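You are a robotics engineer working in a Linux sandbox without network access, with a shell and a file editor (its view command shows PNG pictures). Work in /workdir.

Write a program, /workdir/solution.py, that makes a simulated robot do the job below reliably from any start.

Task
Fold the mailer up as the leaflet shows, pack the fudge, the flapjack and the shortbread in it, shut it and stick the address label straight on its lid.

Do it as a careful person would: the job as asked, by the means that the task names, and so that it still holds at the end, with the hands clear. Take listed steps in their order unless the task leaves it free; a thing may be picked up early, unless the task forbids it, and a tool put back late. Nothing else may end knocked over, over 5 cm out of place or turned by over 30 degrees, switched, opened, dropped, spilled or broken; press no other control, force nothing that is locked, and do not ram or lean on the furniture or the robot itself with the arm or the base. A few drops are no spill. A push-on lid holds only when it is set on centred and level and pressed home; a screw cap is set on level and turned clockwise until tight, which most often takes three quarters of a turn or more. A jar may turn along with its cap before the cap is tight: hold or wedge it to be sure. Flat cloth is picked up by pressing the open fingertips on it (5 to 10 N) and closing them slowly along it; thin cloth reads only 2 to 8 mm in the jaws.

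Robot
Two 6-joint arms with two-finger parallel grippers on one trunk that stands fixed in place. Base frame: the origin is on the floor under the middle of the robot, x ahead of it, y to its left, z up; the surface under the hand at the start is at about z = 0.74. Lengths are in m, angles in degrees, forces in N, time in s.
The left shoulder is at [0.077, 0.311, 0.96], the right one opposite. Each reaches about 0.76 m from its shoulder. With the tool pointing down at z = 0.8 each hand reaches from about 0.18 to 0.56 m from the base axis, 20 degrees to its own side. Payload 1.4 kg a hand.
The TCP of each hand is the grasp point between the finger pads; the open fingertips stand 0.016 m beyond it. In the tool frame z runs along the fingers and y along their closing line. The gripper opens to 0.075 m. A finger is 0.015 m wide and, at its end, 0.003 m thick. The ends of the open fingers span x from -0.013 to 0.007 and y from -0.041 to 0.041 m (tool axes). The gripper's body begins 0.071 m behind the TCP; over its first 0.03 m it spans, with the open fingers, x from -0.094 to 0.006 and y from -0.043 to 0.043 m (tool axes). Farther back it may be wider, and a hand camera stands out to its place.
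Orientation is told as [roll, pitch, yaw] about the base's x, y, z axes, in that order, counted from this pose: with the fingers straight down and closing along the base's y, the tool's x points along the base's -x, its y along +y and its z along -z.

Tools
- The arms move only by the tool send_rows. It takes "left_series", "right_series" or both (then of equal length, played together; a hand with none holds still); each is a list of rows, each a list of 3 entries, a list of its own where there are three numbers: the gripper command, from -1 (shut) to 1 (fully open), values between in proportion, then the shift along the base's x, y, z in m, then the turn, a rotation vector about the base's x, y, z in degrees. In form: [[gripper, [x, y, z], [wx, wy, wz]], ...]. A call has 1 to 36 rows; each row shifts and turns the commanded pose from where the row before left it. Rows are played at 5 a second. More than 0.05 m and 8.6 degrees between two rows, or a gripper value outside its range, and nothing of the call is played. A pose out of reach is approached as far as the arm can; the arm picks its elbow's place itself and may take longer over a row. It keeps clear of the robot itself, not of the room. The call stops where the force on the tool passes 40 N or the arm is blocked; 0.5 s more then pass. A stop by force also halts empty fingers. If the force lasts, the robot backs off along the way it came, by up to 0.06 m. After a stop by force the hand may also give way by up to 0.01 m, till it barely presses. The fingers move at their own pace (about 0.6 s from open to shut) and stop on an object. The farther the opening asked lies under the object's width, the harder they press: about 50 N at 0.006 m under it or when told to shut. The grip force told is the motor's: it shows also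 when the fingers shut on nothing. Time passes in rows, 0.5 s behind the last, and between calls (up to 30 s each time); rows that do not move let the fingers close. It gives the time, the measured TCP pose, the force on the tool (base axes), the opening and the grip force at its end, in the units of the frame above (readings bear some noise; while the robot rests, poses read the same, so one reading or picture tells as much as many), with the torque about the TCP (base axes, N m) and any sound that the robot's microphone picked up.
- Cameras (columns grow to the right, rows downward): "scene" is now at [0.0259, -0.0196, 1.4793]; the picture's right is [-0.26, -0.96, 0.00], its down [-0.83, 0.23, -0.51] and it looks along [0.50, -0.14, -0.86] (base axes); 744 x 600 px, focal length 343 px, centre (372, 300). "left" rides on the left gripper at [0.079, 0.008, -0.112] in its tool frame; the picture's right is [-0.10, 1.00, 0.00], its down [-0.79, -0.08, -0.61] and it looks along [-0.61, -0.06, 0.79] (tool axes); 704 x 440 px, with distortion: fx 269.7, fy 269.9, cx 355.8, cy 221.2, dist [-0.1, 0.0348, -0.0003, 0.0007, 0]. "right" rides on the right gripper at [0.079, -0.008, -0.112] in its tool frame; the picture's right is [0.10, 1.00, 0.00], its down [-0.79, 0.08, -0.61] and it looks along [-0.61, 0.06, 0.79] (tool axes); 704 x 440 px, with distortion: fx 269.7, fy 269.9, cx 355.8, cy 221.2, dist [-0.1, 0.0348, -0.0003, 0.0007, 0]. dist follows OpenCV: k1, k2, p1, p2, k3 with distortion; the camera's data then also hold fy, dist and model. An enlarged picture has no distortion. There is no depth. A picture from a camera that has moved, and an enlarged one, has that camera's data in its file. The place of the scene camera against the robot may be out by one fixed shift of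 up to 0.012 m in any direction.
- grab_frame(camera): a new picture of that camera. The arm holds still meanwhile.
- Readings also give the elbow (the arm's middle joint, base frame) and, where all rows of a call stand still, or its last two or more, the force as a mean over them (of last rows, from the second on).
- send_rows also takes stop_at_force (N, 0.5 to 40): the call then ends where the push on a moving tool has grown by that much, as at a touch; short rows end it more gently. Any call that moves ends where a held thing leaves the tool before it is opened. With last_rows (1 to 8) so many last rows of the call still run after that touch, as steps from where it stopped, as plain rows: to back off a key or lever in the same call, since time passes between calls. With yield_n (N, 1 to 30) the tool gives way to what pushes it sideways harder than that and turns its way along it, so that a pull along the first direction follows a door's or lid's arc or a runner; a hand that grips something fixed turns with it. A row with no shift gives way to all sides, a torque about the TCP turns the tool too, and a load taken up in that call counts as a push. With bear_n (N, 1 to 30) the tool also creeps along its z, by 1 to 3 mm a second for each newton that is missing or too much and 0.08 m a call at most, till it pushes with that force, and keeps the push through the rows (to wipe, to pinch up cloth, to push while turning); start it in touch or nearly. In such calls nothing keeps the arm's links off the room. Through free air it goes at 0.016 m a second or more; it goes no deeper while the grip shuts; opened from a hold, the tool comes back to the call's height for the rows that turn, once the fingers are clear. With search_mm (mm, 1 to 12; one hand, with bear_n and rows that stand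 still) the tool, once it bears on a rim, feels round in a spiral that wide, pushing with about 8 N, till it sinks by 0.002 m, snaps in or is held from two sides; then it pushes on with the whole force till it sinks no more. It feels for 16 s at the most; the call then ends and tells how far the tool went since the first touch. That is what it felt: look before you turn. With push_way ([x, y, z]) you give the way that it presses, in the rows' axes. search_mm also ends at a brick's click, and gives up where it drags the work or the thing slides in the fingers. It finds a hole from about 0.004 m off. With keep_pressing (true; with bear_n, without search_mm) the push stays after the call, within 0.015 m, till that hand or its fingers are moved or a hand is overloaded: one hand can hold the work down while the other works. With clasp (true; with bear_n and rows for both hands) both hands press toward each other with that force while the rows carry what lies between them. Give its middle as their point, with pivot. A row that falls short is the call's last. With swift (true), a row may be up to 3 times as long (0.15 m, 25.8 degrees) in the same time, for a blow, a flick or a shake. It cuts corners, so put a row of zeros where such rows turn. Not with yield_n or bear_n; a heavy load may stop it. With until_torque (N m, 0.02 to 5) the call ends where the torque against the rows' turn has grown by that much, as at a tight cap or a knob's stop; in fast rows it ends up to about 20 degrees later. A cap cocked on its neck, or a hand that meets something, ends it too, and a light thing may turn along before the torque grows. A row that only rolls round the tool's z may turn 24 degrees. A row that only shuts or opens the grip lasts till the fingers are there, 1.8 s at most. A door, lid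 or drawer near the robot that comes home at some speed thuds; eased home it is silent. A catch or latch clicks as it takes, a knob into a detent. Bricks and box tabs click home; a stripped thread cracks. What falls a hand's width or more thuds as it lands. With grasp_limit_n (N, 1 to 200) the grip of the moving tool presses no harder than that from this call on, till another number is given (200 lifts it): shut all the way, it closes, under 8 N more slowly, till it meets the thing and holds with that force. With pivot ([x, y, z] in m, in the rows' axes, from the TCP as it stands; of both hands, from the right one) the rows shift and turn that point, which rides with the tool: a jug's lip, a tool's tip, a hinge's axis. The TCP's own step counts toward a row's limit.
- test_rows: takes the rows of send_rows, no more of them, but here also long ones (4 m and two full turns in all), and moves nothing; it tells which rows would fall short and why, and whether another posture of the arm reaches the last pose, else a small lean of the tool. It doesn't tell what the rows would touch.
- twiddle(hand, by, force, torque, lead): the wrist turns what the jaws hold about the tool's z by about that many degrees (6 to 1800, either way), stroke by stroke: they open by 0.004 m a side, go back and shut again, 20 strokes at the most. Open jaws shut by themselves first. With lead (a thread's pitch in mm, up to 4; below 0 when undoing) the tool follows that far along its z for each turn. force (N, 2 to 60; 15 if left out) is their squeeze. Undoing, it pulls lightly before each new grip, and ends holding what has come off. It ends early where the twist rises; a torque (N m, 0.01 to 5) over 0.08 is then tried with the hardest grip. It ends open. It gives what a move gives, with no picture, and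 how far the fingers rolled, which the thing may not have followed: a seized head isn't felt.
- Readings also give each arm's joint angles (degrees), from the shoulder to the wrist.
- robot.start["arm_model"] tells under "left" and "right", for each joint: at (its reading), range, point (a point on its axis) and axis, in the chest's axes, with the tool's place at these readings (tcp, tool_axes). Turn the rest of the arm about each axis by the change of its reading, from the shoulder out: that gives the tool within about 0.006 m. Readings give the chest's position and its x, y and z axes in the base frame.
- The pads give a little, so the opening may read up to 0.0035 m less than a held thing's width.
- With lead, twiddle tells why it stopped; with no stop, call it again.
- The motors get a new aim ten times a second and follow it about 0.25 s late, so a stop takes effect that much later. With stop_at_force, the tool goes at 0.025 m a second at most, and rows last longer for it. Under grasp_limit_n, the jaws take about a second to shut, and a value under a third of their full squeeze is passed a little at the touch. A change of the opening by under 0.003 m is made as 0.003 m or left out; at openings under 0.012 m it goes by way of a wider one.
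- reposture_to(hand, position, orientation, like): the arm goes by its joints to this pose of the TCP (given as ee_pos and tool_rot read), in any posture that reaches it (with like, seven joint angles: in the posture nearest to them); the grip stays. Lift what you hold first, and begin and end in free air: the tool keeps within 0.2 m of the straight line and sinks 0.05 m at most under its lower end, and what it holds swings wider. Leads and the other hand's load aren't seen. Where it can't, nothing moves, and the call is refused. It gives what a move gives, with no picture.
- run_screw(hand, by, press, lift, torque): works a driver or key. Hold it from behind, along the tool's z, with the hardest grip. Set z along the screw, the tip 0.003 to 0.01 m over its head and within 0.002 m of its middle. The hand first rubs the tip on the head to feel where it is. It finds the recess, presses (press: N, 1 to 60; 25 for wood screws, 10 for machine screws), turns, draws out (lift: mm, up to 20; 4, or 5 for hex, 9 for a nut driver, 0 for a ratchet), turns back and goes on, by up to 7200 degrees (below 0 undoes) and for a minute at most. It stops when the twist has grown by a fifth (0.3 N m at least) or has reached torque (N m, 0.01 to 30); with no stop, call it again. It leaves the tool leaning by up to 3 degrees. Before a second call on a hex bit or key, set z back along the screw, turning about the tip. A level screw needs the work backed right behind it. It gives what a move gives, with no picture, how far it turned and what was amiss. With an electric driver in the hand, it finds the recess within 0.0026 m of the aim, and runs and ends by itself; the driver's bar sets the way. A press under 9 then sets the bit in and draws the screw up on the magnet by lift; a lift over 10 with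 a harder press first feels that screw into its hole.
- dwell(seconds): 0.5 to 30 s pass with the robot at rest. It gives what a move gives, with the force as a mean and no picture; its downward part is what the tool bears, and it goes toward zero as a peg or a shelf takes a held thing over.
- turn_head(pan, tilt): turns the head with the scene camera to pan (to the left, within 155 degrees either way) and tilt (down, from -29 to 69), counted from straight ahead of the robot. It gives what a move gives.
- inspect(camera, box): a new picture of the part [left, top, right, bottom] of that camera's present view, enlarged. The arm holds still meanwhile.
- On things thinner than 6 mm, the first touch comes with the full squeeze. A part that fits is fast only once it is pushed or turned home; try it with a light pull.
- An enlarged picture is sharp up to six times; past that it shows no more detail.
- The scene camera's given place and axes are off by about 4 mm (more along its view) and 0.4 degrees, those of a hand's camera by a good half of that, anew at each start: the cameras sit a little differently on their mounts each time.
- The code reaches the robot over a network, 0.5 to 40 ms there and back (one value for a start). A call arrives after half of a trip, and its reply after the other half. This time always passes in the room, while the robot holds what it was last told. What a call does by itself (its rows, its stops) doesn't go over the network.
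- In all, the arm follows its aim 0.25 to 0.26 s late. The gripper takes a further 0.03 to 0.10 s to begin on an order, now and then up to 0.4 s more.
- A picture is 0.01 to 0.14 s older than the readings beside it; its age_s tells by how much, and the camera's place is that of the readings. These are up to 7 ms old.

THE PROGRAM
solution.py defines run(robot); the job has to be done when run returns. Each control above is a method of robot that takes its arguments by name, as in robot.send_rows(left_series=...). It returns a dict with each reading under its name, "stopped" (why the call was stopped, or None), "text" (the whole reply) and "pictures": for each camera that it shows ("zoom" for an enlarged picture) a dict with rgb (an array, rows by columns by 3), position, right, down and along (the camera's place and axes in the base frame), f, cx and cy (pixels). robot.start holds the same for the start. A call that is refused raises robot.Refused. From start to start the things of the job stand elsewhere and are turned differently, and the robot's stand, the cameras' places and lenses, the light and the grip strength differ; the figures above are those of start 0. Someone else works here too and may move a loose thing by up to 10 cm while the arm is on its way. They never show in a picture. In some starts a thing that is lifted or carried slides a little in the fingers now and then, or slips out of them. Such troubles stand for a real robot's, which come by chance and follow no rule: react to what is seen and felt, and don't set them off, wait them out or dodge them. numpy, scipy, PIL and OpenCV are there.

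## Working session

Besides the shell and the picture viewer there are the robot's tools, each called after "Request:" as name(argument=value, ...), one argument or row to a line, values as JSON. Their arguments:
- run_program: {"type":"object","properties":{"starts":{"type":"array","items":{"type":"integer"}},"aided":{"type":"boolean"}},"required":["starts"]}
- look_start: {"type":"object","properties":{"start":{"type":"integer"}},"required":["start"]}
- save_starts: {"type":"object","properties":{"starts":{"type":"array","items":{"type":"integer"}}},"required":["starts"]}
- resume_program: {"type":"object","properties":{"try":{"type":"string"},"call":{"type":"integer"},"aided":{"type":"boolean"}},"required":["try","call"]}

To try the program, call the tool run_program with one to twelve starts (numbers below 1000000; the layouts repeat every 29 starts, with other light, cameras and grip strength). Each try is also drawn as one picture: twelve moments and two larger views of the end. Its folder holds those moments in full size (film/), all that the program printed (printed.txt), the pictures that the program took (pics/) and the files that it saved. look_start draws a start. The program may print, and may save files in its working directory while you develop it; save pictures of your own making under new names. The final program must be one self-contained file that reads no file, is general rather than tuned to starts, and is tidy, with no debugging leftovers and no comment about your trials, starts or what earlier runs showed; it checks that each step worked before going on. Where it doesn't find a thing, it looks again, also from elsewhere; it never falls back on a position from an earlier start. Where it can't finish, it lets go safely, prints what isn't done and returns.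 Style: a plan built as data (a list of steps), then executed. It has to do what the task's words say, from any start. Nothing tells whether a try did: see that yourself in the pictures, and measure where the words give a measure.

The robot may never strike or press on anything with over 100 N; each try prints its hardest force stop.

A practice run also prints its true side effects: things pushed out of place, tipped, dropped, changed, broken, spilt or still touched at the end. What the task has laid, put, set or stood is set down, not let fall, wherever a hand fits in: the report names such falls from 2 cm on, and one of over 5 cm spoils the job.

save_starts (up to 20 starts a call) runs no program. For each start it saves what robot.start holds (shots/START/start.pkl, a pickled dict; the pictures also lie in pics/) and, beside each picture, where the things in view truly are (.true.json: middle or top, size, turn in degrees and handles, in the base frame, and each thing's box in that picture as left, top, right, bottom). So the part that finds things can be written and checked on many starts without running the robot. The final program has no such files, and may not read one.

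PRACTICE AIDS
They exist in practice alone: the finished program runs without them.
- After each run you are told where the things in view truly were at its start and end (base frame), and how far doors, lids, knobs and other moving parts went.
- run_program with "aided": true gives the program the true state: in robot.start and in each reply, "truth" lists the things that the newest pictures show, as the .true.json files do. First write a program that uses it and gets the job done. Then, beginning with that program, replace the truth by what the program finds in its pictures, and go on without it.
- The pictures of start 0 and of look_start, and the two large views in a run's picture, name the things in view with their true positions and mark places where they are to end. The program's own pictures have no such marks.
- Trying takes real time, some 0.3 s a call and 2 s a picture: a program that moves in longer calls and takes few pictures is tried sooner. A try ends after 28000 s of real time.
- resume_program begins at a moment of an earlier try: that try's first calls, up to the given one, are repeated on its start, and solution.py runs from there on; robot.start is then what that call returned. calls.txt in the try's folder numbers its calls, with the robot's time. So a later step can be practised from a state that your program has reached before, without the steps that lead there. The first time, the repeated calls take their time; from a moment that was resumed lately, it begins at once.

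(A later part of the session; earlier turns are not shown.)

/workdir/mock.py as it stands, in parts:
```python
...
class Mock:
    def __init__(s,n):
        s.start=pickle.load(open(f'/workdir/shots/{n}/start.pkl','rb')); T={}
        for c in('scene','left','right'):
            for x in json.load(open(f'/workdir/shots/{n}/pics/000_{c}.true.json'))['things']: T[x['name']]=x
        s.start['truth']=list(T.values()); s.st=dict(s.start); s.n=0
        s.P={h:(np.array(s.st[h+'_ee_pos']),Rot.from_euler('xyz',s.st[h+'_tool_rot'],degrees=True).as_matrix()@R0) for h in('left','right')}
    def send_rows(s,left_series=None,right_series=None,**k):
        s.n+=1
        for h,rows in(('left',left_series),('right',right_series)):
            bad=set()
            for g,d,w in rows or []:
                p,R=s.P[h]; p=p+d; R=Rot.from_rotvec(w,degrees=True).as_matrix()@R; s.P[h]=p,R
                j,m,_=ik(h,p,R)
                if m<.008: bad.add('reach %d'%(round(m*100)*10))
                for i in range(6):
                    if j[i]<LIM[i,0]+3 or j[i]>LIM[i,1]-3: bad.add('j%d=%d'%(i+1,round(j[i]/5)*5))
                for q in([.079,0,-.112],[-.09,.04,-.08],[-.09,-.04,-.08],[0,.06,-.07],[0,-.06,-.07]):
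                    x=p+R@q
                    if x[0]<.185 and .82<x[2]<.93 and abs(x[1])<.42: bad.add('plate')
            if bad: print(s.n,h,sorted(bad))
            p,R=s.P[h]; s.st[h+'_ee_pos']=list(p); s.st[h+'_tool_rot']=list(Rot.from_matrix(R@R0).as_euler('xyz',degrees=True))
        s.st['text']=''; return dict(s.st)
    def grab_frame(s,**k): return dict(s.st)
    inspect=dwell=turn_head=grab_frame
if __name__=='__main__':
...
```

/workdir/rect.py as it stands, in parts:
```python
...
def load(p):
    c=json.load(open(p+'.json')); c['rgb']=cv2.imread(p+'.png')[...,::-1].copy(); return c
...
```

View /workdir/pics/m.png

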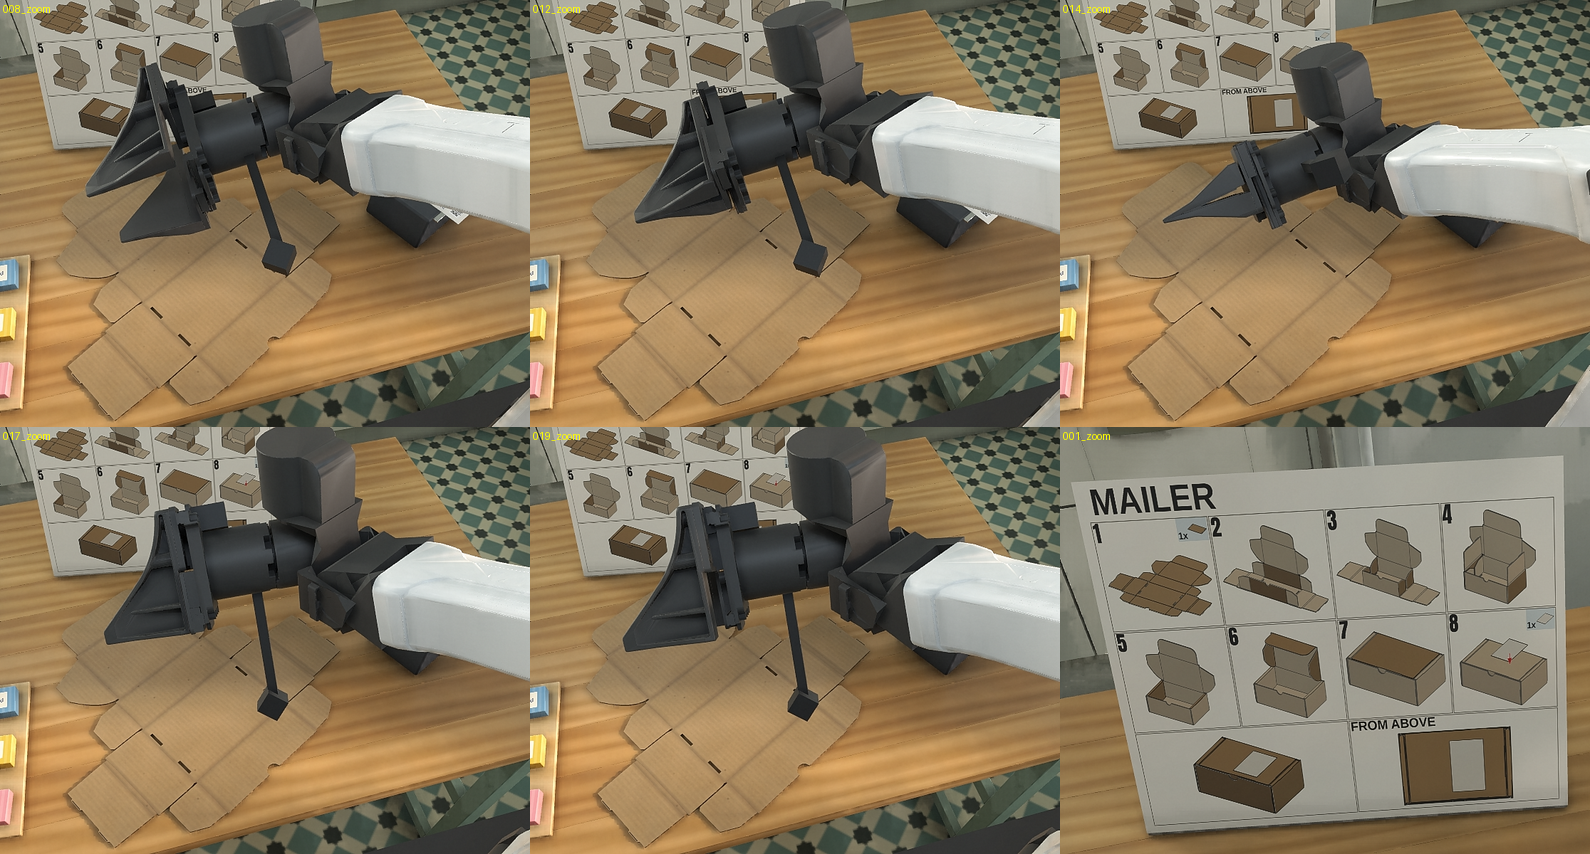

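```bash
cd /workdir
cat > lib1.py <<'E'
import numpy as np, time, json
from scipy.spatial.transform import Rotation as Rot
np.set_printoptions(precision=1,suppress=True,linewidth=200)
R0=np.diag([-1.,1,-1]); X,Y,Z=np.eye(3)
def rot(r): return Rot.from_euler('xyz',r,degrees=True).as_matrix()@R0
def unit(v): v=np.array(v,float); return v/np.linalg.norm(v)
def axes(z,x):
    z=unit(z); x=np.array(x,float); x=unit(x-z*(x@z)); return np.c_[x,np.cross(z,x),z]
def Rv(ax,a): return Rot.from_rotvec(unit(ax)*a,degrees=True).as_matrix()
def Rw(w): return Rot.from_rotvec(w,degrees=True).as_matrix()
def wof(R): return Rot.from_matrix(R).as_rotvec(degrees=True)
def sin(a): return np.sin(np.radians(a))
def cos(a): return np.cos(np.radians(a))
def V(*a): return np.array(a,float)
LOG=open('log.txt','a')
def log(*a): print(*a,file=LOG,flush=True)
L1,L2,L3,L4,OFF=264,252.2,73.9,166.1,44.7
LIM=np.array([[-148,173],[-88,118],[2,175],[-88,88],[2,178],[-118,118]])
KP=V(80,80,80,10,10,10)*1e3
def ik(h,p,R):
    s=1 if h=='right' else -1
    z=R[:,2]; c=p-z*L4-R[:,0]*OFF
    b=V(60,-300*s,960); d=c-b; az=np.arctan2(d[1],d[0])
    f=V(np.cos(az),np.sin(az),0); l=V(-f[1],f[0],0)
    j6=np.arcsin(np.clip(z@l,-1,1)); u=unit(z-l*(z@l)); w=c-u*L3
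    sh=b+20*f; r=(w-sh)@f; zz=w[2]-sh[2]; D=np.hypot(r,zz)
    marg=L1+L2-D; Dc=min(D,L1+L2-1e-3)
    a=np.arctan2(zz,r)+np.arccos(np.clip((L1*L1+Dc*Dc-L2*L2)/(2*L1*Dc),-1,1))
    e=sh+L1*(f*np.cos(a)+Z*np.sin(a)); j2=90-np.degrees(a)
    dip=np.degrees(np.arctan2(e[2]-w[2],(w-e)@f)); j4=193.8-(90+j2-dip)
    ud=np.degrees(np.arctan2(-u[2],u@f)); j5=ud-dip-13.76
    k=np.cross(u,l); x0=-k; y0=np.cross(z,x0); j7=np.degrees(np.arctan2(R[:,0]@y0,R[:,0]@x0))
    return V(s*np.degrees(az),j2,j4,j5,90-s*np.degrees(j6),s*j7),marg,np.array([b,sh,e,w,c,c]),np.array([Z,l,l,l,k,z])
def jac(h,p,R,at):
    _,_,P,A=ik(h,p,R); return np.r_[np.cross(A,at-P).T,A.T]
TIP=V(0,0,16)
class Rig:
    def __init__(s,robot):
        s.r=robot; s.last=robot.start; s.T={}
        s.cmd={h:s.read(h) for h in('left','right')}; s.aim={}
        s.M=np.eye(3); s.o=np.zeros(3); s.bias={h:(np.zeros(3),np.zeros(3)) for h in s.cmd}
        s.take(robot.start); s.n=0
    def take(s,r):
        for x in r.get('truth',[]) or []: s.T[x['name']]=x
        return r
    def frame(s):
        m=s.T['mailer']; s.M=Rv(Z,m['yaw']); s.o=V(*m['centre'][:2],.74)*1e3
    def read(s,h): return np.array(s.last[h+'_ee_pos'])*1e3,rot(s.last[h+'_tool_rot'])
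    def tip(s,h,t=TIP):
        p,R=s.read(h); return (p+R@t-s.o)@s.M
    def P(s,h,p,R,t=TIP,F=None):
        R=s.M@R; q=s.o+s.M@V(*p); p=q-R@t
        if F is not None:
            J=jac(h,p,R,q); dq=J[:3].T@(s.M@V(*F))/KP; d=jac(h,p,R,p)@dq
            p=p+d[:3]; R=Rw(np.degrees(d[3:]))@R
        return p+s.bias[h][0],Rw(s.bias[h][1])@R
    def go(s,left=None,right=None,v=40,w=8,tag='',**kw):
        """left/right: list of (p,R,g[,tip[,F]]) in mailer frame"""
        W={h:x for h,x in(('left',left),('right',right)) if x}
        n=max(len(x) for x in W.values()); rows={h:[] for h in W}; cur={h:s.cmd[h] for h in W}; poses={h:[] for h in W}
        for i in range(n):
            seg={};k=1
            for h,x in W.items():
                e=x[min(i,len(x)-1)]; t=V(*e[3]) if len(e)>3 else TIP; s.aim[h]=e
                p1,R1=s.P(h,e[0],e[1],t,e[4] if len(e)>4 else None); p0,R_0=cur[h]; wv=wof(R1@R_0.T)
                k=max(k,int(np.ceil(max(np.linalg.norm(p1-p0)/v,np.linalg.norm(wv)/w)))); seg[h]=(p0+R_0@t,p1+R1@t,R_0,wv,t,e[2])
            for h,(a,b,R_0,wv,t,g) in seg.items():
                for j in range(1,k+1):
                    R=Rw(wv*j/k)@R_0; p=a+(b-a)*j/k-R@t
                    rows[h].append([float(g),((p-cur[h][0])/1e3).tolist(),(wv/k).tolist()]); cur[h]=(p,R); poses[h].append((p,R))
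        N=len(next(iter(rows.values())))
        for i in range(0,N,36):
            r=s.last=s.take(s.r.send_rows(**{h+'_series':x[i:i+36] for h,x in rows.items()},**kw)); s.n+=1
            for h in W: s.cmd[h]=poses[h][min(i+35,N-1)]
            if r['stopped'] or kw.get('bear_n') or 'out of reach' in r['text']:
                for h in W: s.cmd[h]=s.read(h)
                if r['stopped']: break
        extra=[l[:150] for l in r['text'].split('\n') if not l.startswith(('left_','right_','chest','head','clock','left joints','right joints'))]
        log(s.n,tag,'t',r['clock'],*[f"| {h[0]} {s.tip(h,s.tof(h))} dev {s.dev(h)[0]@s.M} {s.dev(h)[1]@s.M} F {np.array(r[h+'_force'])@s.M} w {r[h+'_gripper_width']*1e3:.1f}" for h in W],*extra)
        return r
    def tof(s,h): e=s.aim[h]; return V(*e[3]) if len(e)>3 else TIP
    def dev(s,h):
        e=s.aim[h]; p,R=s.read(h); return p+R@s.tof(h)-s.o-s.M@V(*e[0]),wof(R@(s.M@e[1]).T)
    def settle(s,*H,n=2):
        for _ in range(n):
            D={h:s.dev(h) for h in H}
            if all(np.linalg.norm(d)<2 and np.linalg.norm(w)<1 for d,w in D.values()): break
            for h,(d,w) in D.items():
                R=s.M@s.aim[h][1]; dt=np.cross(np.radians(w),R@s.tof(h))
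                s.bias[h]=(s.bias[h][0]-.8*(d-dt),s.bias[h][1]-.8*w)
            s.go(**{h:[s.aim[h]]*2 for h in H},tag='settle')
    def unbias(s,*H):
        for h in H: s.bias[h]=(np.zeros(3),np.zeros(3))
    def kest(s,h):
        p,R=s.read(h); J=jac(h,p,R,p); pc,Rc=s.cmd[h]
        dq=np.linalg.solve(J,np.r_[pc-p,np.radians(wof(Rc@R.T))]); tau=J.T@np.r_[s.last[h+'_force'],np.array(s.last[h+'_ft_torque'])*1e3]/1e3
        log('   K',h,'dq',np.degrees(dq).round(2).tolist(),'tau',tau.round(2).tolist(),'k',-tau/dq)
    def zoom(s,c=(0,40,30),half=110):
        cam=s.r.start.get('pictures',{}).get('scene') if not hasattr(s,'cam') else s.cam
        if cam is None: cam=s.r.grab_frame(camera='scene')['pictures']['scene']; s.n+=1
        s.cam=cam
        d=(s.o+s.M@V(*c))/1e3-np.array(cam['position']); z=d@cam['along']; u=cam['cx']+cam['f']*(d@cam['right'])/z; v=cam['cy']+cam['f']*(d@cam['down'])/z
        r=s.take(s.r.inspect(camera='scene',box=[int(u-half),int(v-half*.806),int(u+half),int(v+half*.806)])); s.n+=1; s.state(r); return r
    def snap(s,c):
        r=s.take(s.r.grab_frame(camera=c)); s.n+=1; s.state(r); return r
    def ang(s,n): return s.T.get('mailer '+n,{}).get('now')
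    def state(s,r):
        o=[]
        for x in r.get('truth',[]) or []:
            if x['name']=='mailer': o.append(f"M {(np.array(x['centre'])*1e3-s.o)@s.M} yaw {x['yaw']} tilt {x['tilt']}")
            elif 'now' in x and abs(x['now'])>.5: o.append(''.join(w[0] for w in x['name'].split()[1:])+'=%g'%x['now'])
        log(s.n,'   truth',*o)
E
cat > e.py <<'E'
def park(g):
    M,o=g.M,g.o; g.M=np.eye(3); g.o=np.zeros(3); D=axes(-Z,-X); g.unbias('left','right')
    g.go(left=[([300,330,960],D,-1)],right=[([300,-330,960],D,-1)],tag='park'); g.M,g.o=M,o
def lift(g,h,H,n,L,Q,t,P,Qf,top,lean,follow,tag):
    H=V(*H); n=V(*n); ax=np.cross(n,Z)
    def pt(r,a,dz=0,F=None): return (H+n*r*cos(a)+Z*(r*sin(a)+dz),Rv(ax,a*follow-lean)@Q,-1,t,F)
    g.go(**{h:[pt(L+10,0,60),pt(L+10,0,15)]},tag=tag+' over'); g.settle(h)
    g.go(**{h:[pt(L+10,0,0,-4*Z)]*2},v=8,tag='down'); z0=g.tip(h,t)[2]
    g.go(**{h:[pt(L+10,0,z0,-1*Z),pt(L,0,z0,-P*n-1*Z),pt(L,0,z0,-P*n-1*Z)]},v=8,tag='push'); g.kest(h)
    L=(g.tip(h,t)-H)@n; g.snap(h)
    path=[]
    for a in np.arange(0,top+1,5.):
        rad=n*cos(a)+Z*sin(a); tan=Z*cos(a)-n*sin(a)
        path.append(pt(L,a,z0,-P*rad+tan*(Qf*min(1,a/20)+.5)))
    g.go(**{h:path},v=10,w=8,tag='arc'); g.kest(h); g.snap(h)
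    g.go(**{h:[pt(L+20,top,0),pt(L+25,top,50)]},v=20,tag='off'); g.snap(h)
def run(robot):
    g=Rig(robot); park(g); g.frame(); g.zoom(); g.frame()
    L=axes([-.45,.1,-1],[1,-.5,0])
    g.go(right=[([60,20,150],L,-1),([0,20,20],L,-1)],left=[([-60,-130,150],axes(-Z,-X),-1)],tag='go'); g.settle('right')
    g.go(right=[([0,20,3],L,-1),([0,20,3],L,-1,TIP,[0,0,-22])]+[([0,20,3],L,-1,TIP,[0,0,-22])],v=10,tag='press'); g.kest('right')
    lift(g,'left',[-25,-61,0],[0,-1,0],69,axes(-Z,-X),V(-3,0,16),9,3,45,4,.3,'FRONT')
    g.go(right=[([0,20,3],L,-1),([60,20,150],L,-1)],tag='up'); park(g)
    g.zoom()
    print(g.ang('front wall'))
E
cat lib1.py e.py > solution.py; sed -i 's/    inspect=dwell=turn_head=grab_frame/    inspect=dwell=turn_head=grab_frame\n    class Refused(Exception): pass/' mock.py; for s in 19 18 2; do python3 mock.py $s; done
```

```text
0.0
4 left ['plate']
5 left ['plate']
6 left ['plate']
0.0
2 left ['j4=95', 'reach 0']
4 left ['j4=85', 'reach 0', 'reach 10']
7 left ['reach -10', 'reach -20', 'reach -30', 'reach -40', 'reach -50', 'reach 0', 'reach 10']
8 left ['j4=85', 'j4=90', 'reach -40', 'reach -50']
10 left ['j4=95', 'reach -20']
0.0
```

Request:
run_program(
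  starts=[19,14],
  aided=true,
)

```text
start 19: the program ran to its end; ended at 22 s after 19 calls; force stops 0; side effects: none; picture: runs/013_start19/film.png
truly, at the start (base frame, m): mailer middle [0.4, -0.084, 0.741], turned -85.0 degrees; fudge middle [0.374, 0.257, 0.756], turned -100.0 degrees; mailer inside top [0.404, -0.084, 0.743], turned -85.0 degrees; flapjack middle [0.46, 0.247, 0.756], turned -97.0 degrees; shortbread middle [0.547, 0.237, 0.756], turned -94.0 degrees; address label middle [0.432, -0.418, 0.815], turned -95.0 degrees; mailer right outer wall middle [0.412, -0.217, 0.741], turned to 0.0 degrees (shut 90.0, open 0.0); mailer right front ear middle [0.317, -0.215, 0.741], turned to -0.0 degrees (shut 90.0, open 0.0); orange t-shirt middle [0.371, 0.461, 0.751], its own corners (two of the hem, then the upper outer ends) [[0.49, 0.485, 0.753], [0.488, 0.42, 0.749], [0.402, 0.391, 0.749], [0.403, 0.534, 0.751]], the middle of its top edge [0.496, 0.464, 0.748], 27% lying open; mailer right wall top middle [0.416, -0.254, 0.741], turned to 0.0 degrees (shut 90.0, open 0.0); mailer right inner wall middle [0.42, -0.291, 0.741], turned to 0.0 degrees (shut 90.0, open 0.0); mailer front wall middle [0.304, -0.093, 0.741], turned to 0.0 degrees (shut 90.0, open 0.0); mailer right back ear middle [0.506, -0.197, 0.741], turned to 0.0 degrees (shut 90.0, open 0.0); mailer back wall middle [0.495, -0.075, 0.741], turned to -0.0 degrees (shut 90.0, open 0.0); label feeder middle [0.47, -0.422, 0.777], turned -95.0 degrees; mailer right lid wing middle [0.601, -0.178, 0.741], turned to 0.0 degrees (shut 90.0, open 0.0)
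truly, at the end (base frame, m): mailer middle [0.415, -0.082, 0.742], turned -86.0 degrees; fudge middle [0.374, 0.257, 0.756], turned -100.0 degrees; mailer inside top [0.419, -0.082, 0.743], turned -86.0 degrees; flapjack middle [0.46, 0.247, 0.756], turned -97.0 degrees; shortbread middle [0.547, 0.237, 0.756], turned -94.0 degrees; address label middle [0.432, -0.418, 0.815], turned -95.0 degrees; mailer front wall middle [0.32, -0.089, 0.742], turned to -0.0 degrees (shut 90.0, open 0.0); mailer right outer wall middle [0.424, -0.215, 0.742], turned to 0.0 degrees (shut 90.0, open 0.0); mailer left front ear middle [0.313, 0.034, 0.742], turned to 0.0 degrees (shut 90.0, open 0.0); mailer back wall middle [0.511, -0.076, 0.741], turned to 0.0 degrees (shut 90.0, open 0.0); mailer right front ear middle [0.329, -0.211, 0.742], turned to 0.0 degrees (shut 90.0, open 0.0); mailer right wall top middle [0.427, -0.253, 0.742], turned to -0.0 degrees (shut 90.0, open 0.0); mailer right back ear middle [0.518, -0.198, 0.742], turned to 0.0 degrees (shut 90.0, open 0.0); mailer left outer wall middle [0.407, 0.051, 0.742], turned to -0.0 degrees (shut 90.0, open 0.0); mailer right inner wall middle [0.429, -0.29, 0.742], turned to -0.0 degrees (shut 90.0, open 0.0); mailer left wall top middle [0.404, 0.088, 0.742], turned to 0.0 degrees (shut 90.0, open 0.0)
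truly, parts that move: mailer right outer wall turns from 90 (shut) to 0 (open) degrees: 0 at the start, 0 to 0 on the way, 0 at the end; mailer right front ear turns from 90 (shut) to 0 (open) degrees: -0 at the start, -0 to -0 on the way, 0 at the end; mailer right wall top turns from 90 (shut) to 0 (open) degrees: 0 at the start, 0 to 0 on the way, -0 at the end; mailer right inner wall turns from 90 (shut) to 0 (open) degrees: 0 at the start, 0 to 0 on the way, -0 at the end; mailer front wall turns from 90 (shut) to 0 (open) degrees: 0 at the start, 0 to 0 on the way, -0 at the end; mailer right back ear turns from 90 (shut) to 0 (open) degrees: 0 at the start, 0 to 0 on the way, 0 at the end; mailer back wall turns from 90 (shut) to 0 (open) degrees: -0 at the start, -0 to -0 on the way, 0 at the end; mailer right lid wing turns from 90 (shut) to 0 (open) degrees: 0 at the start, 0 to 0 on the way, 0 at the end
solution.py:97: RuntimeWarning: divide by zero encountered in divide
  log('   K',h,'dq',np.degrees(dq).round(2).tolist(),'tau',tau.round(2).tolist(),'k',-tau/dq)
-0.0

start 14: the program ran to its end; ended at 22 s after 16 calls; force stops 0; side effects: none; picture: runs/013_start14/film.png
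truly, at the start (base frame, m): mailer middle [0.387, -0.096, 0.741], turned -108.0 degrees; fudge middle [0.481, 0.236, 0.756], turned 91.0 degrees; mailer inside top [0.39, -0.097, 0.743], turned -108.0 degrees; flapjack middle [0.394, 0.23, 0.756], turned 94.0 degrees; shortbread middle [0.308, 0.223, 0.756], turned 97.0 degrees; address label middle [0.4, -0.49, 0.815], turned -102.0 degrees; mailer right outer wall middle [0.346, -0.223, 0.741], turned to 0.0 degrees (shut 90.0, open 0.0); mailer right wall top middle [0.334, -0.259, 0.741], turned to 0.0 degrees (shut 90.0, open 0.0); mailer right back ear middle [0.439, -0.242, 0.741], turned to 0.0 degrees (shut 90.0, open 0.0); mailer right front ear middle [0.259, -0.184, 0.741], turned to -0.0 degrees (shut 90.0, open 0.0); mailer back wall middle [0.478, -0.125, 0.741], turned to -0.0 degrees (shut 90.0, open 0.0); mailer front wall middle [0.295, -0.067, 0.741], turned to 0.0 degrees (shut 90.0, open 0.0); mailer left front ear middle [0.334, 0.05, 0.741], turned to -0.0 degrees (shut 90.0, open 0.0); mailer right inner wall middle [0.323, -0.294, 0.741], turned to 0.0 degrees (shut 90.0, open 0.0); mailer left wall top middle [0.439, 0.067, 0.741], turned to 0.0 degrees (shut 90.0, open 0.0); mailer left outer wall middle [0.427, 0.031, 0.741], turned to 0.0 degrees (shut 90.0, open 0.0)
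truly, at the end (base frame, m): mailer middle [0.403, -0.103, 0.742], turned -108.0 degrees; fudge middle [0.481, 0.236, 0.756], turned 91.0 degrees; mailer inside top [0.407, -0.104, 0.743], turned -108.0 degrees; flapjack middle [0.394, 0.23, 0.756], turned 94.0 degrees; shortbread middle [0.308, 0.223, 0.756], turned 97.0 degrees; address label middle [0.4, -0.49, 0.815], turned -102.0 degrees; mailer right inner wall middle [0.338, -0.301, 0.742], turned to -0.0 degrees (shut 90.0, open 0.0); mailer right wall top middle [0.35, -0.265, 0.742], turned to 0.0 degrees (shut 90.0, open 0.0); orange t-shirt middle [0.37, 0.411, 0.751], its own corners (two of the hem, then the upper outer ends) [[0.49, 0.435, 0.753], [0.488, 0.37, 0.749], [0.402, 0.341, 0.749], [0.403, 0.484, 0.751]], the middle of its top edge [0.496, 0.414, 0.748], 27% lying open; home bakes board middle [0.394, 0.23, 0.744], turned 94.0 degrees; mailer right outer wall middle [0.362, -0.229, 0.742], turned to 0.0 degrees (shut 90.0, open 0.0); mailer right front ear middle [0.275, -0.19, 0.742], turned to 0.0 degrees (shut 90.0, open 0.0); mailer right back ear middle [0.455, -0.249, 0.742], turned to 0.0 degrees (shut 90.0, open 0.0); label feeder middle [0.438, -0.498, 0.777], turned -102.0 degrees; mailer front wall middle [0.312, -0.073, 0.742], turned to -0.0 degrees (shut 90.0, open 0.0); mailer right lid wing middle [0.549, -0.269, 0.742], turned to 0.0 degrees (shut 90.0, open 0.0)
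truly, parts that move: mailer right outer wall turns from 90 (shut) to 0 (open) degrees: 0 at the start, 0 to 0 on the way, 0 at the end; mailer right wall top turns from 90 (shut) to 0 (open) degrees: 0 at the start, 0 to 0 on the way, 0 at the end; mailer right back ear turns from 90 (shut) to 0 (open) degrees: 0 at the start, 0 to 0 on the way, 0 at the end; mailer right front ear turns from 90 (shut) to 0 (open) degrees: -0 at the start, -0 to -0 on the way, 0 at the end; mailer back wall turns from 90 (shut) to 0 (open) degrees: -0 at the start, -0 to -0 on the way, 0 at the end; mailer front wall turns from 90 (shut) to 0 (open) degrees: 0 at the start, 0 to 0 on the way, -0 at the end; mailer left front ear turns from 90 (shut) to 0 (open) degrees: -0 at the start, -0 to -0 on the way, 0 at the end; mailer right inner wall turns from 90 (shut) to 0 (open) degrees: 0 at the start, 0 to 0 on the way, -0 at the end
solution.py:97: RuntimeWarning: divide by zero encountered in divide
  log('   K',h,'dq',np.degrees(dq).round(2).tolist(),'tau',tau.round(2).tolist(),'k',-tau/dq)
-0.0
```

```bash
cd /workdir; for r in $(ls -d runs/* | tail -2); do echo $r; cat $r/log.txt; done
```

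```text
runs/013_start14
1 park t 1.8 | l [300.3 329.7 959.7] dev [ 0.3 -0.3 -0.3] [0.1 0.4 0.2] F [ 4.5 -0.5  2.3] w 0.0 | r [ 300.7 -329.   959.6] dev [ 0.7  1.  -0.4] [-0.1  0.  -0.2] F [6.7 0.7 1.7] w 0.0
2    truth M [0. 0. 1.] yaw -108.0 tilt 0
3 go t 5.9 | l [ -60.2 -129.4  151.3] dev [-0.2  0.6  1.3] [ 0.2 -0.3  0.4] F [-1.6 -2.  -0.1] w 0.0 | r [ 1.1 19.1 20.4] dev [ 1.1 -0.9  0.4] [-0.2 -0.1  0. ] F [ 6.2 -4.5  2.8] w 0.0
4 press t 9.1 | r [ 4.3 16.6 -1.2] dev [ 4.3 -3.4 -4.2] [-1.7 -1.8 -0.5] F [ 2.6 -1.8 29. ] w 0.0
   K right dq [0.0, 5.23, 4.86, 3.39, -3.28, -0.91] tau [-0.14, -9.8, -4.64, -0.07, 0.62, 0.19] k [4729.4  107.5   54.7    1.2   10.8   11.7]
5 FRONT over t 10.6 | l [ -24.5 -138.6   17.8] dev [0.5 1.4 2.8] [ 0.  -0.3  0.1] F [-1.  -1.5  3.3] w 0.0
6 settle t 11.5 | l [ -25.  -140.5   15.6] dev [ 0.  -0.5  0.6] [-0.1 -0.2 -0.1] F [-0.2  0.3  1. ] w 0.0
7 down t 13.0 | l [ -27.3 -142.4    6.4] dev [-2.3 -2.4  6.4] [-0.5  0.3  0. ] F [0.6 0.9 7.8] w 0.0
8 push t 15.3 | l [ -21.1 -125.8    7.7] dev [3.9 4.2 1.3] [ 2.4 -0.6  0. ] F [-0.4 -4.7  2.3] w 0.0 left hand out of reach, approached as far as the arm can: row 9 (row 9: the arm would meet the other arm; short by 0.007 m and 1.0 degrees)
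   K left dq [0.0, -0.0, 0.0, 0.0, -0.0, -0.0] tau [-1.01, -0.22, 0.88, 0.82, -0.37, -0.27] k [ inf -inf -inf -inf -inf -inf]
9    truth M [0. 0. 1.] yaw -108.0 tilt 0
10 arc t 16.1 | l [ -21.1 -125.8    7.8] dev [  3.9 -19.  -44.4] [15.9 -0.6  0.1] F [ 0.1 -5.4  2.9] w 0.0 left hand out of reach, approached as far as the arm can: row 1 (row 1: the arm would meet the other arm; short by 0.009 m and 2.0 degrees)
   K left dq [0.0, -0.0, 0.0, 0.0, -0.0, -0.0] tau [-1.34, -0.38, 0.87, 0.9, -0.45, -0.27] k [ inf -inf -inf -inf -inf -inf]
11    truth M [0. 0. 1.] yaw -108.0 tilt 0
12 off t 16.9 | l [ -21.1 -125.8    7.8] dev [   3.9   -1.3 -105.6] [15.9 -0.6  0.1] F [-0.6 -5.   2.4] w 0.0 left hand out of reach, approached as far as the arm can: row 1 (row 1: the arm would meet the other arm; short by 0.017 m and 5.0 degrees)
13    truth M [0. 0. 1.] yaw -108.0 tilt 0
14 up t 18.8 | r [ 61.   19.8 147.6] dev [ 1.  -0.2 -2.4] [-0.3 -0.5 -0.3] F [-2.9  1.7 -1.8] w 0.0
15 park t 22.1 | l [319.7 319.3 961.2] dev [ 19.7 -10.7   1.2] [ 4.9 -1.4 -0.3] F [-7.3 -0.8 -4.3] w 0.0 | r [ 300.  -328.9  959.5] dev [ 0.   1.1 -0.5] [0.2 0.2 0.6] F [1.5 0.1 0.3] w 0.0
16    truth M [ 1.7 17.4  2. ] yaw -108.0 tilt 0
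runs/013_start19
1 park t 1.9 | l [300.5 330.1 960.3] dev [0.5 0.1 0.3] [-0.1 -0.3 -0.2] F [2.5 0.7 0.7] w 0.0 | r [ 302.  -329.   959.4] dev [ 2.   1.  -0.6] [-0.3 -0.1 -0. ] F [ 7.2 -1.1  2.9] w 0.0
2    truth M [0. 0. 1.] yaw -85.0 tilt 0
3 go t 5.2 | l [ -61.4 -129.7  151.6] dev [-1.4  0.3  1.6] [ 0.2 -0.2  0.1] F [-6.9 -3.  -1.5] w 0.0 | r [19.4 21.6 62.4] dev [19.4  1.6 42.4] [0.5 0.3 0.1] F [-0.2  5.4  1.1] w 0.0 right hand out of reach, approached as far as the arm can: row 14 (row 14: the arm would meet the other arm; short by 0.007 m and 0.0 degrees)
4 settle t 6.0 | r [19.6 21.6 62.4] dev [19.6  1.6 42.4] [0.5 0.3 0.1] F [1.3 1.  1. ] w 0.0 right hand out of reach, approached as far as the arm can: row 1 (row 1: the arm would meet the other arm; short by 0.029 m and 0.0 degrees)
5 settle t 6.7 | r [19.6 21.6 62.4] dev [19.6  1.6 42.4] [0.5 0.3 0.1] F [0.9 0.5 0.6] w 0.0 right hand out of reach, approached as far as the arm can: row 1 (row 1: the arm would meet the other arm; short by 0.03 m and 0.0 degrees)
6 press t 7.4 | r [19.6 21.5 62.3] dev [19.6  1.5 59.3] [0.5 0.3 0.1] F [-0.6  0.5  0.6] w 0.0 right hand out of reach, approached as far as the arm can: row 1 (row 1: the arm would meet the other arm; short by 0.01 m and 0.0 degrees)
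   K right dq [0.0, -0.0, -0.0, 0.0, 0.0, -0.0] tau [0.14, -0.3, -0.35, -0.14, 0.13, 0.02] k [-inf -inf -inf  inf -inf  inf]
7 FRONT over t 8.9 | l [ -23.1 -141.2   14.1] dev [ 1.9 -1.2 -0.9] [-0.5 -0.1 -0. ] F [-1.2 -1.5  2.7] w 0.0
8 settle t 9.8 | l [ -27.7 -140.8   11.4] dev [-2.7 -0.8 -3.6] [-0.3  0.5  0.1] F [ 0.9  1.4 -0.5] w 0.0
9 settle t 10.8 | l [ -26.  -140.2   12.8] dev [-1.  -0.2 -2.2] [ 0.1  0.2 -0.2] F [ 6.1  3.3 -3.5] w 0.0
10 down t 12.3 | l [ -23.3 -139.8    5.1] dev [1.7 0.2 5.1] [ 0.3 -0.3 -0.2] F [1.2 0.5 6. ] w 0.0
11 push t 15.0 | l [-15.1 -77.7  12.8] dev [ 9.9 52.3  7.7] [10.4 -2.6  0.3] F [-0.4 -0.8 -0.1] w 0.0
   K left dq [0.25, -0.22, 0.16, -0.05, 0.25, 0.09] tau [-0.18, 0.18, 0.26, 0.16, -0.13, -0.08] k [ 42.2  47.7 -94.4 201.6  30.9  48.4]
12    truth M [-0.7 15.1  2. ] yaw -86.0 tilt 0
13 arc t 18.5 | l [-13.2 -18.7  20.8] dev [11.8 54.1  3.9] [24.8 -3.3  0.9] F [-2.  -2.   0.3] w 0.0
   K left dq [4.96, 6.44, -12.66, 11.86, -12.44, 4.69] tau [-0.17, 0.33, 0.78, 0.61, -0.06, -0.15] k [ 2.  -2.9  3.5 -2.9 -0.3  1.9]
14    truth M [-0.7 15.1  2. ] yaw -86.0 tilt 0
15 off t 20.5 | l [-23.7 -93.1  81.8] dev [ 1.3 -2.7  2.3] [13.3  0.6  0.8] F [-1.3  0.  -2.2] w 0.0 left hand out of reach, approached as far as the arm can: row 7 (row 7: the arm would meet the other arm; short by 0.003 m and 0.0 degrees)
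16    truth M [-0.7 15.1  2. ] yaw -86.0 tilt 0
17 up t 21.2 | r [19.7 20.7 61.8] dev [-40.3   0.7 -88.2] [0.4 0.2 0.2] F [-0.   0.6  1.2] w 0.0 right hand out of reach, approached as far as the arm can: row 1 (row 1: the arm would meet the other arm; short by 0.034 m and 0.0 degrees)
18 park t 21.9 | l [305.  -65.8 821.5] dev [   5.  -395.8 -138.5] [  3.5  -2.4 -84.1] F [ 0.6 -0.2 -1.3] w 0.0 | r [ 410.6 -120.5  811.8] dev [ 110.6  209.5 -148.2] [ 18.4 -15.5  60.5] F [ 6.2  3.2 -0.5] w 0.0 left hand out of reach, approached as far as the arm can: row 1 (row 1: the arm would meet the other arm; short by 0.038 m and 8.0 degrees)
19    truth M [-0.7 15.1  2. ] yaw -86.0 tilt 0
```

```bash
cd /workdir; cat > e.py <<'E'
def run(robot):
    g=Rig(robot); D=axes(-Z,-X)
    g.go(left=[([330,300,900],D,-1)],right=[([330,-300,900],D,-1)],tag='park')
    rng=np.random.default_rng(1); out=[]; t0=time.time()
    def ok(h,p,R):
        j,m,_,_=ik(h,p,R); return m>8 and all(j>LIM[:,0]+3) and all(j<LIM[:,1]-3) and min((p+R@q)[0] for q in([79,0,-112],[-90,0,-80],[-45,0,-240],[-45,0,-160]))>215
    def rnd(h,p):
        s=1 if h=='left' else -1
        for _ in range(200):
            z=Rw(V(*rng.normal(0,20,2),0))@Rv(X,-s*10)@Rv(Y,-10)@-Z; a=rng.uniform(0,360); R=axes(z,[cos(a),sin(a),0])
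            if ok(h,p,R): return R
    while len(out)<900 and time.time()-t0<400:
        A=('left','right')[len(out)%2]; B='left' if A=='right' else 'right'; s=1 if B=='left' else -1
        pa=V(rng.uniform(300,460),rng.uniform(-60,60),rng.uniform(760,830)); Ra=rnd(A,pa)
        a=rng.uniform(-80,80); pb1=pa+V(*rng.normal(0,40,2),rng.uniform(-50,70)); pb0=pb1+V(sin(a)*200,s*(cos(a)*200+120),0); Rb=rnd(B,pb0)
        if Ra is None or Rb is None or not ok(B,pb1,Rb): continue
        def row(c,p,R): return [-1,((p-c[0])/1e3).tolist(),wof(R@c[1].T).tolist()]
        z=[-1,[0,0,0],[0,0,0]]
        try: r=robot.test_rows(**{A+'_series':[z,row(g.cmd[A],pa,Ra),z],B+'_series':[row(g.cmd[B],pb0,Rb),z,row((pb0,Rb),pb1,Rb)]})
        except robot.Refused as e: log('refused',e); continue
        out.append(dict(A=A,pa=pa.tolist(),Ra=Ra.tolist(),pb0=pb0.tolist(),pb1=pb1.tolist(),Rb=Rb.tolist(),text=r['text']))
        if len(out)<4: log(r)
    json.dump(out,open('probe.json','w')); print(len(out),time.time()-t0)
E
cat lib1.py e.py > solution.py
```

```text
(no output)
```

Request:
run_program(
  starts=[0],
  aided=true,
)

```text
start 0: the program ran to its end; ended at 34 s after 901 calls; force stops 0; side effects: none; picture: runs/014_start0/film.png
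truly, at the start (base frame, m): mailer middle [0.452, -0.091, 0.741], turned -61.0 degrees; fudge middle [0.386, 0.269, 0.756], turned -99.0 degrees; mailer inside top [0.456, -0.089, 0.743], turned -61.0 degrees; flapjack middle [0.472, 0.259, 0.756], turned -96.0 degrees; shortbread middle [0.559, 0.25, 0.756], turned -93.0 degrees; address label middle [0.478, -0.478, 0.815], turned -63.0 degrees; orange t-shirt middle [0.421, 0.461, 0.751], its own corners (two of the hem, then the upper outer ends) [[0.54, 0.485, 0.753], [0.538, 0.42, 0.749], [0.452, 0.391, 0.749], [0.453, 0.534, 0.751]], the middle of its top edge [0.546, 0.464, 0.748], 27% lying open; label feeder middle [0.511, -0.46, 0.777], turned -63.0 degrees; mailer right front ear middle [0.43, -0.244, 0.741], turned to -0.0 degrees (shut 90.0, open 0.0); home bakes board middle [0.472, 0.259, 0.744], turned -96.0 degrees; mailer front wall middle [0.369, -0.138, 0.741], turned to 0.0 degrees (shut 90.0, open 0.0); mailer right inner wall middle [0.554, -0.272, 0.741], turned to 0.0 degrees (shut 90.0, open 0.0); mailer right wall top middle [0.536, -0.24, 0.741], turned to 0.0 degrees (shut 90.0, open 0.0); mailer right outer wall middle [0.517, -0.207, 0.741], turned to 0.0 degrees (shut 90.0, open 0.0); mailer left inner wall middle [0.35, 0.091, 0.741], turned to 0.0 degrees (shut 90.0, open 0.0)
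truly, at the end (base frame, m): mailer middle [0.452, -0.091, 0.741], turned -61.0 degrees; fudge middle [0.386, 0.269, 0.756], turned -99.0 degrees; mailer inside top [0.456, -0.089, 0.743], turned -61.0 degrees; flapjack middle [0.472, 0.259, 0.756], turned -96.0 degrees; shortbread middle [0.559, 0.25, 0.756], turned -93.0 degrees; address label middle [0.478, -0.478, 0.815], turned -63.0 degrees; mailer right front ear middle [0.43, -0.244, 0.741], turned to -0.0 degrees (shut 90.0, open 0.0); home bakes board middle [0.472, 0.259, 0.744], turned -96.0 degrees; mailer front wall middle [0.369, -0.138, 0.741], turned to 0.0 degrees (shut 90.0, open 0.0); orange t-shirt middle [0.421, 0.461, 0.751], its own corners (two of the hem, then the upper outer ends) [[0.54, 0.485, 0.753], [0.538, 0.42, 0.749], [0.452, 0.391, 0.749], [0.453, 0.534, 0.751]], the middle of its top edge [0.546, 0.464, 0.748], 27% lying open; mailer right outer wall middle [0.517, -0.207, 0.741], turned to 0.0 degrees (shut 90.0, open 0.0); mailer left inner wall middle [0.35, 0.091, 0.741], turned to 0.0 degrees (shut 90.0, open 0.0); mailer right wall top middle [0.536, -0.24, 0.741], turned to 0.0 degrees (shut 90.0, open 0.0); label feeder middle [0.511, -0.46, 0.777], turned -63.0 degrees; mailer right inner wall middle [0.554, -0.272, 0.741], turned to 0.0 degrees (shut 90.0, open 0.0); mailer left wall top middle [0.369, 0.058, 0.741], turned to 0.0 degrees (shut 90.0, open 0.0)
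truly, parts that move: mailer right front ear turns from 90 (shut) to 0 (open) degrees: -0 at the start, -0 to -0 on the way, -0 at the end; mailer front wall turns from 90 (shut) to 0 (open) degrees: 0 at the start, 0 to 0 on the way, 0 at the end; mailer right inner wall turns from 90 (shut) to 0 (open) degrees: 0 at the start, 0 to 0 on the way, 0 at the end; mailer right wall top turns from 90 (shut) to 0 (open) degrees: 0 at the start, 0 to 0 on the way, 0 at the end; mailer right outer wall turns from 90 (shut) to 0 (open) degrees: 0 at the start, 0 to 0 on the way, 0 at the end; mailer left inner wall turns from 90 (shut) to 0 (open) degrees: 0 at the start, 0 to 0 on the way, 0 at the end; mailer left wall top turns from 90 (shut) to 0 (open) degrees: 0 at the start, 0 to 0 on the way, 0 at the end
900 195.33878564834595
```

```bash
cd /workdir; r=$(ls -d runs/* | tail -1); cut -c1-700 $r/log.txt | head; python3 -c "
import json
o=json.load(open('$r/probe.json'))
for x in o[:14]: print(x['text'][:300])"
```

```text
1 park t 1.6 | l [328.  300.9 900.1] dev [-2.   0.9  0.1] [ 0.   0.  -0.1] F [-8.3  1.8 -2.1] w 0.0 | r [ 328.7 -299.3  900.2] dev [-1.3  0.7  0.2] [-0.1  0.3  0.1] F [-4.5 -1.3 -0.6] w 0.0
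{'stopped': None, 'text': 'right hand would fall short: row 3 (row 3: the arm would meet the other arm; short by 0.021 m and 0.0 degrees; another posture of the arm reaches the last pose)', 'right hand would fall short': 'row 3 (row 3: the arm would meet the other arm; short by 0.021 m and 0.0 degrees; another posture of the arm reaches the last pose)', 'truth': [{'name': 'mailer', 'centre': [0.452, -0.091, 0.741], 'size': [0.196, 0.123, 0.003], 'yaw': -61.0, 'tilt': 0, 'foot_top_z': [0.74, 0.743]}, {'name': 'fudge', 'centre': [0.386, 0.269, 0.756], 'size': [0.09, 0.048, 0.016], 'yaw': -99.0, 'tilt': 0, 'foot_top_z': [0.748, 0.764]}, {'name': 'mailer inside', 'top': [0.456, -0.089, 0.743], '
{'stopped': None, 'text': 'left hand would fall short: row 3 (row 3: the arm would meet the other arm; short by 0.111 m and 0.0 degrees; another posture of the arm reaches the last pose)', 'left hand would fall short': 'row 3 (row 3: the arm would meet the other arm; short by 0.111 m and 0.0 degrees; another posture of the arm reaches the last pose)', 'truth': [{'name': 'mailer', 'centre': [0.452, -0.091, 0.741], 'size': [0.196, 0.123, 0.003], 'yaw': -61.0, 'tilt': 0, 'foot_top_z': [0.74, 0.743]}, {'name': 'fudge', 'centre': [0.386, 0.269, 0.756], 'size': [0.09, 0.048, 0.016], 'yaw': -99.0, 'tilt': 0, 'foot_top_z': [0.748, 0.764]}, {'name': 'mailer inside', 'top': [0.456, -0.089, 0.743], 'si
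{'stopped': None, 'text': 'right hand would fall short: row 3 (row 3: the arm would meet the other arm; short by 0.05 m and 0.0 degrees; another posture of the arm reaches the last pose)', 'right hand would fall short': 'row 3 (row 3: the arm would meet the other arm; short by 0.05 m and 0.0 degrees; another posture of the arm reaches the last pose)', 'truth': [{'name': 'mailer', 'centre': [0.452, -0.091, 0.741], 'size': [0.196, 0.123, 0.003], 'yaw': -61.0, 'tilt': 0, 'foot_top_z': [0.74, 0.743]}, {'name': 'fudge', 'centre': [0.386, 0.269, 0.756], 'size': [0.09, 0.048, 0.016], 'yaw': -99.0, 'tilt': 0, 'foot_top_z': [0.748, 0.764]}, {'name': 'mailer inside', 'top': [0.456, -0.089, 0.743], 'si
right hand would fall short: row 3 (row 3: the arm would meet the other arm; short by 0.021 m and 0.0 degrees; another posture of the arm reaches the last pose)
left hand would fall short: row 3 (row 3: the arm would meet the other arm; short by 0.111 m and 0.0 degrees; another posture of the arm reaches the last pose)
right hand would fall short: row 3 (row 3: the arm would meet the other arm; short by 0.05 m and 0.0 degrees; another posture of the arm reaches the last pose)
left hand would fall short: row 3 (row 3: the arm would meet the other arm; short by 0.201 m and 0.0 degrees; another posture of the arm reaches the last pose)
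right hand would fall short: row 3 (row 3: the arm would meet the other arm; short by 0.025 m and 0.0 degrees; another posture of the arm reaches the last pose)
left hand would fall short: row 3 (row 3: the arm would meet the other arm; short by 0.133 m and 0.0 degrees; another posture of the arm reaches the last pose)
right hand would fall short: row 3 (row 3: the arm would meet the other arm; short by 0.133 m and 0.0 degrees; another posture of the arm reaches the last pose)
every row is in reach
right hand would fall short: row 3 (row 3: the arm would meet the other arm; short by 0.064 m and 0.0 degrees; another posture of the arm reaches the last pose)
every row is in reach
right hand would fall short: row 3 (row 3: the arm would meet the other arm; short by 0.014 m and 0.0 degrees; another posture of the arm reaches the last pose)
every row is in reach
right hand would fall short: row 3 (row 3: the arm would meet the other arm; short by 0.031 m and 0.0 degrees; another posture of the arm reaches the last pose)
left hand would fall short: row 3 (row 3: the arm would meet the other arm; short by 0.231 m and 0.0 degrees; another posture of the arm reaches the last pose)
```

```bash
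cd /workdir; cat > fitarm.py <<'E'
import json,re,os
os.chdir('/tmp'); import sys; sys.path.insert(0,'/workdir')
from lib1 import *
from scipy.optimize import least_squares
o=json.load(open('/workdir/runs/014_start0/probe.json'))
def frames(h,p,R):
    _,_,P,A=ik(h,p,R); b,sh,e,w,c,_=P; l=A[1]; k=A[4]; u=unit(c-w); fa=unit(w-e)
    return [(p,R),(c,np.c_[k,l,u]),(w,np.c_[np.cross(fa,l),l,fa])]
S=[];Fr=[]
for x in o:
    A=x['A']; B='left' if A=='right' else 'right'; t=x['text']; pb0,pb1=np.array(x['pb0']),np.array(x['pb1'])
    m=re.match(r'\w+ hand would fall short: row 3 \(row 3: the arm would meet the other arm; short by ([\d.]+) m and 0.0 deg',t)
    if m: S.append((frames(A,np.array(x['pa']),np.array(x['Ra'])),frames(B,pb1+unit(pb0-pb1)*float(m[1])*1e3,np.array(x['Rb']))))
    elif t.startswith('every'): Fr.append((frames(A,np.array(x['pa']),np.array(x['Ra'])),frames(B,pb1,np.array(x['Rb']))))
print(len(S),len(Fr))
def pack(S): return [(np.array([[f[0] for f in s[i]] for s in S]),np.array([[f[1] for f in s[i]] for s in S])) for i in(0,1)]
PS,PF=pack(S),pack(Fr)
sph=[(0,0,0,5,20),(0,-15,0,-30,30),(0,-20,20,-70,35),(0,-20,-20,-70,35),(0,-70,20,-70,35),(0,-70,-20,-70,35),(0,-45,0,-115,45),(0,79,0,-112,30),(0,30,0,-115,20),
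 (1,0,0,0,45),(1,55,0,0,45),(1,90,0,0,40),(1,0,0,-74,50),(1,0,30,-74,35),(1,0,-30,-74,35),(2,0,0,-50,55),(2,20,0,-110,55),(2,20,0,-180,55)]
lk=np.array([s[0] for s in sph]); x0=np.array([s[1:] for s in sph],float)
def dist(x,P,soft=0):
    x=x.reshape(-1,4); W=[p[:,lk]+np.einsum('nkij,kj->nki',R[:,lk],x[:,:3]) for p,R in P]
    d=np.linalg.norm(W[0][:,:,None]-W[1][:,None],axis=-1)-x[:,3][:,None]-x[:,3][None]
    d=d.reshape(len(d),-1); m=d.min(1)
    if soft: return m-soft*np.log(np.exp(-(d-m[:,None])/soft).sum(1))
    return m,d.argmin(1)
x=x0.ravel()
for soft in(8,4,1.5):
    f=lambda x:np.r_[dist(x,PS,soft),np.minimum(dist(x,PF,soft),0),(x-x0.ravel())*.05]
    x=least_squares(f,x,loss='soft_l1',f_scale=4,max_nfev=25).x
    m,a=dist(x,PS); print(soft,np.percentile(m,[1,5,25,50,75,95,99]))
cnt=np.bincount(np.r_[a//len(sph),a%len(sph)],minlength=len(sph))
for l,s,c in zip(lk,x.reshape(-1,4),cnt): print(l,s.round(),c)
np.save('/workdir/spheres.npy',np.c_[lk,x.reshape(-1,4)])
E
time python3 fitarm.py
```

```text
658 239
8 [-5.6 -1.   3.6  6.3  9.2 14.7 20.3]
4 [-8.3 -3.5 -0.4  1.8  4.   8.9 14.5]
1.5 [-8.8 -5.1 -1.7  0.3  2.3  7.  12.9]
0 [-19. -12.  23.   7.] 6
0 [-19.   9. -21.   7.] 13
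0 [ -8.  44. -74.   2.] 18
0 [-28. -42. -74.   4.] 18
0 [-91.  24. -68.  11.] 67
0 [-86. -36. -80.   8.] 45
0 [ -43.   -1. -150.   31.] 113
0 [  90.   -0. -119.   10.] 100
0 [  30.   -1. -118.    4.] 15
1 [46.  2. 12. 24.] 42
1 [73. -0.  8. 30.] 413
1 [ 73.  -0. -17.  30.] 240
1 [  3.  -0. -45.  42.] 86
1 [ 15.  31. -77.  20.] 41
1 [ 11. -16. -73.  34.] 50
2 [-11.   2. -32.  37.] 38
2 [  59.    8. -107.   51.] 8
2 [  50.   19. -179.   53.] 3
real	1m22.001s
user	1m8.712s
sys	0m18.958s
```

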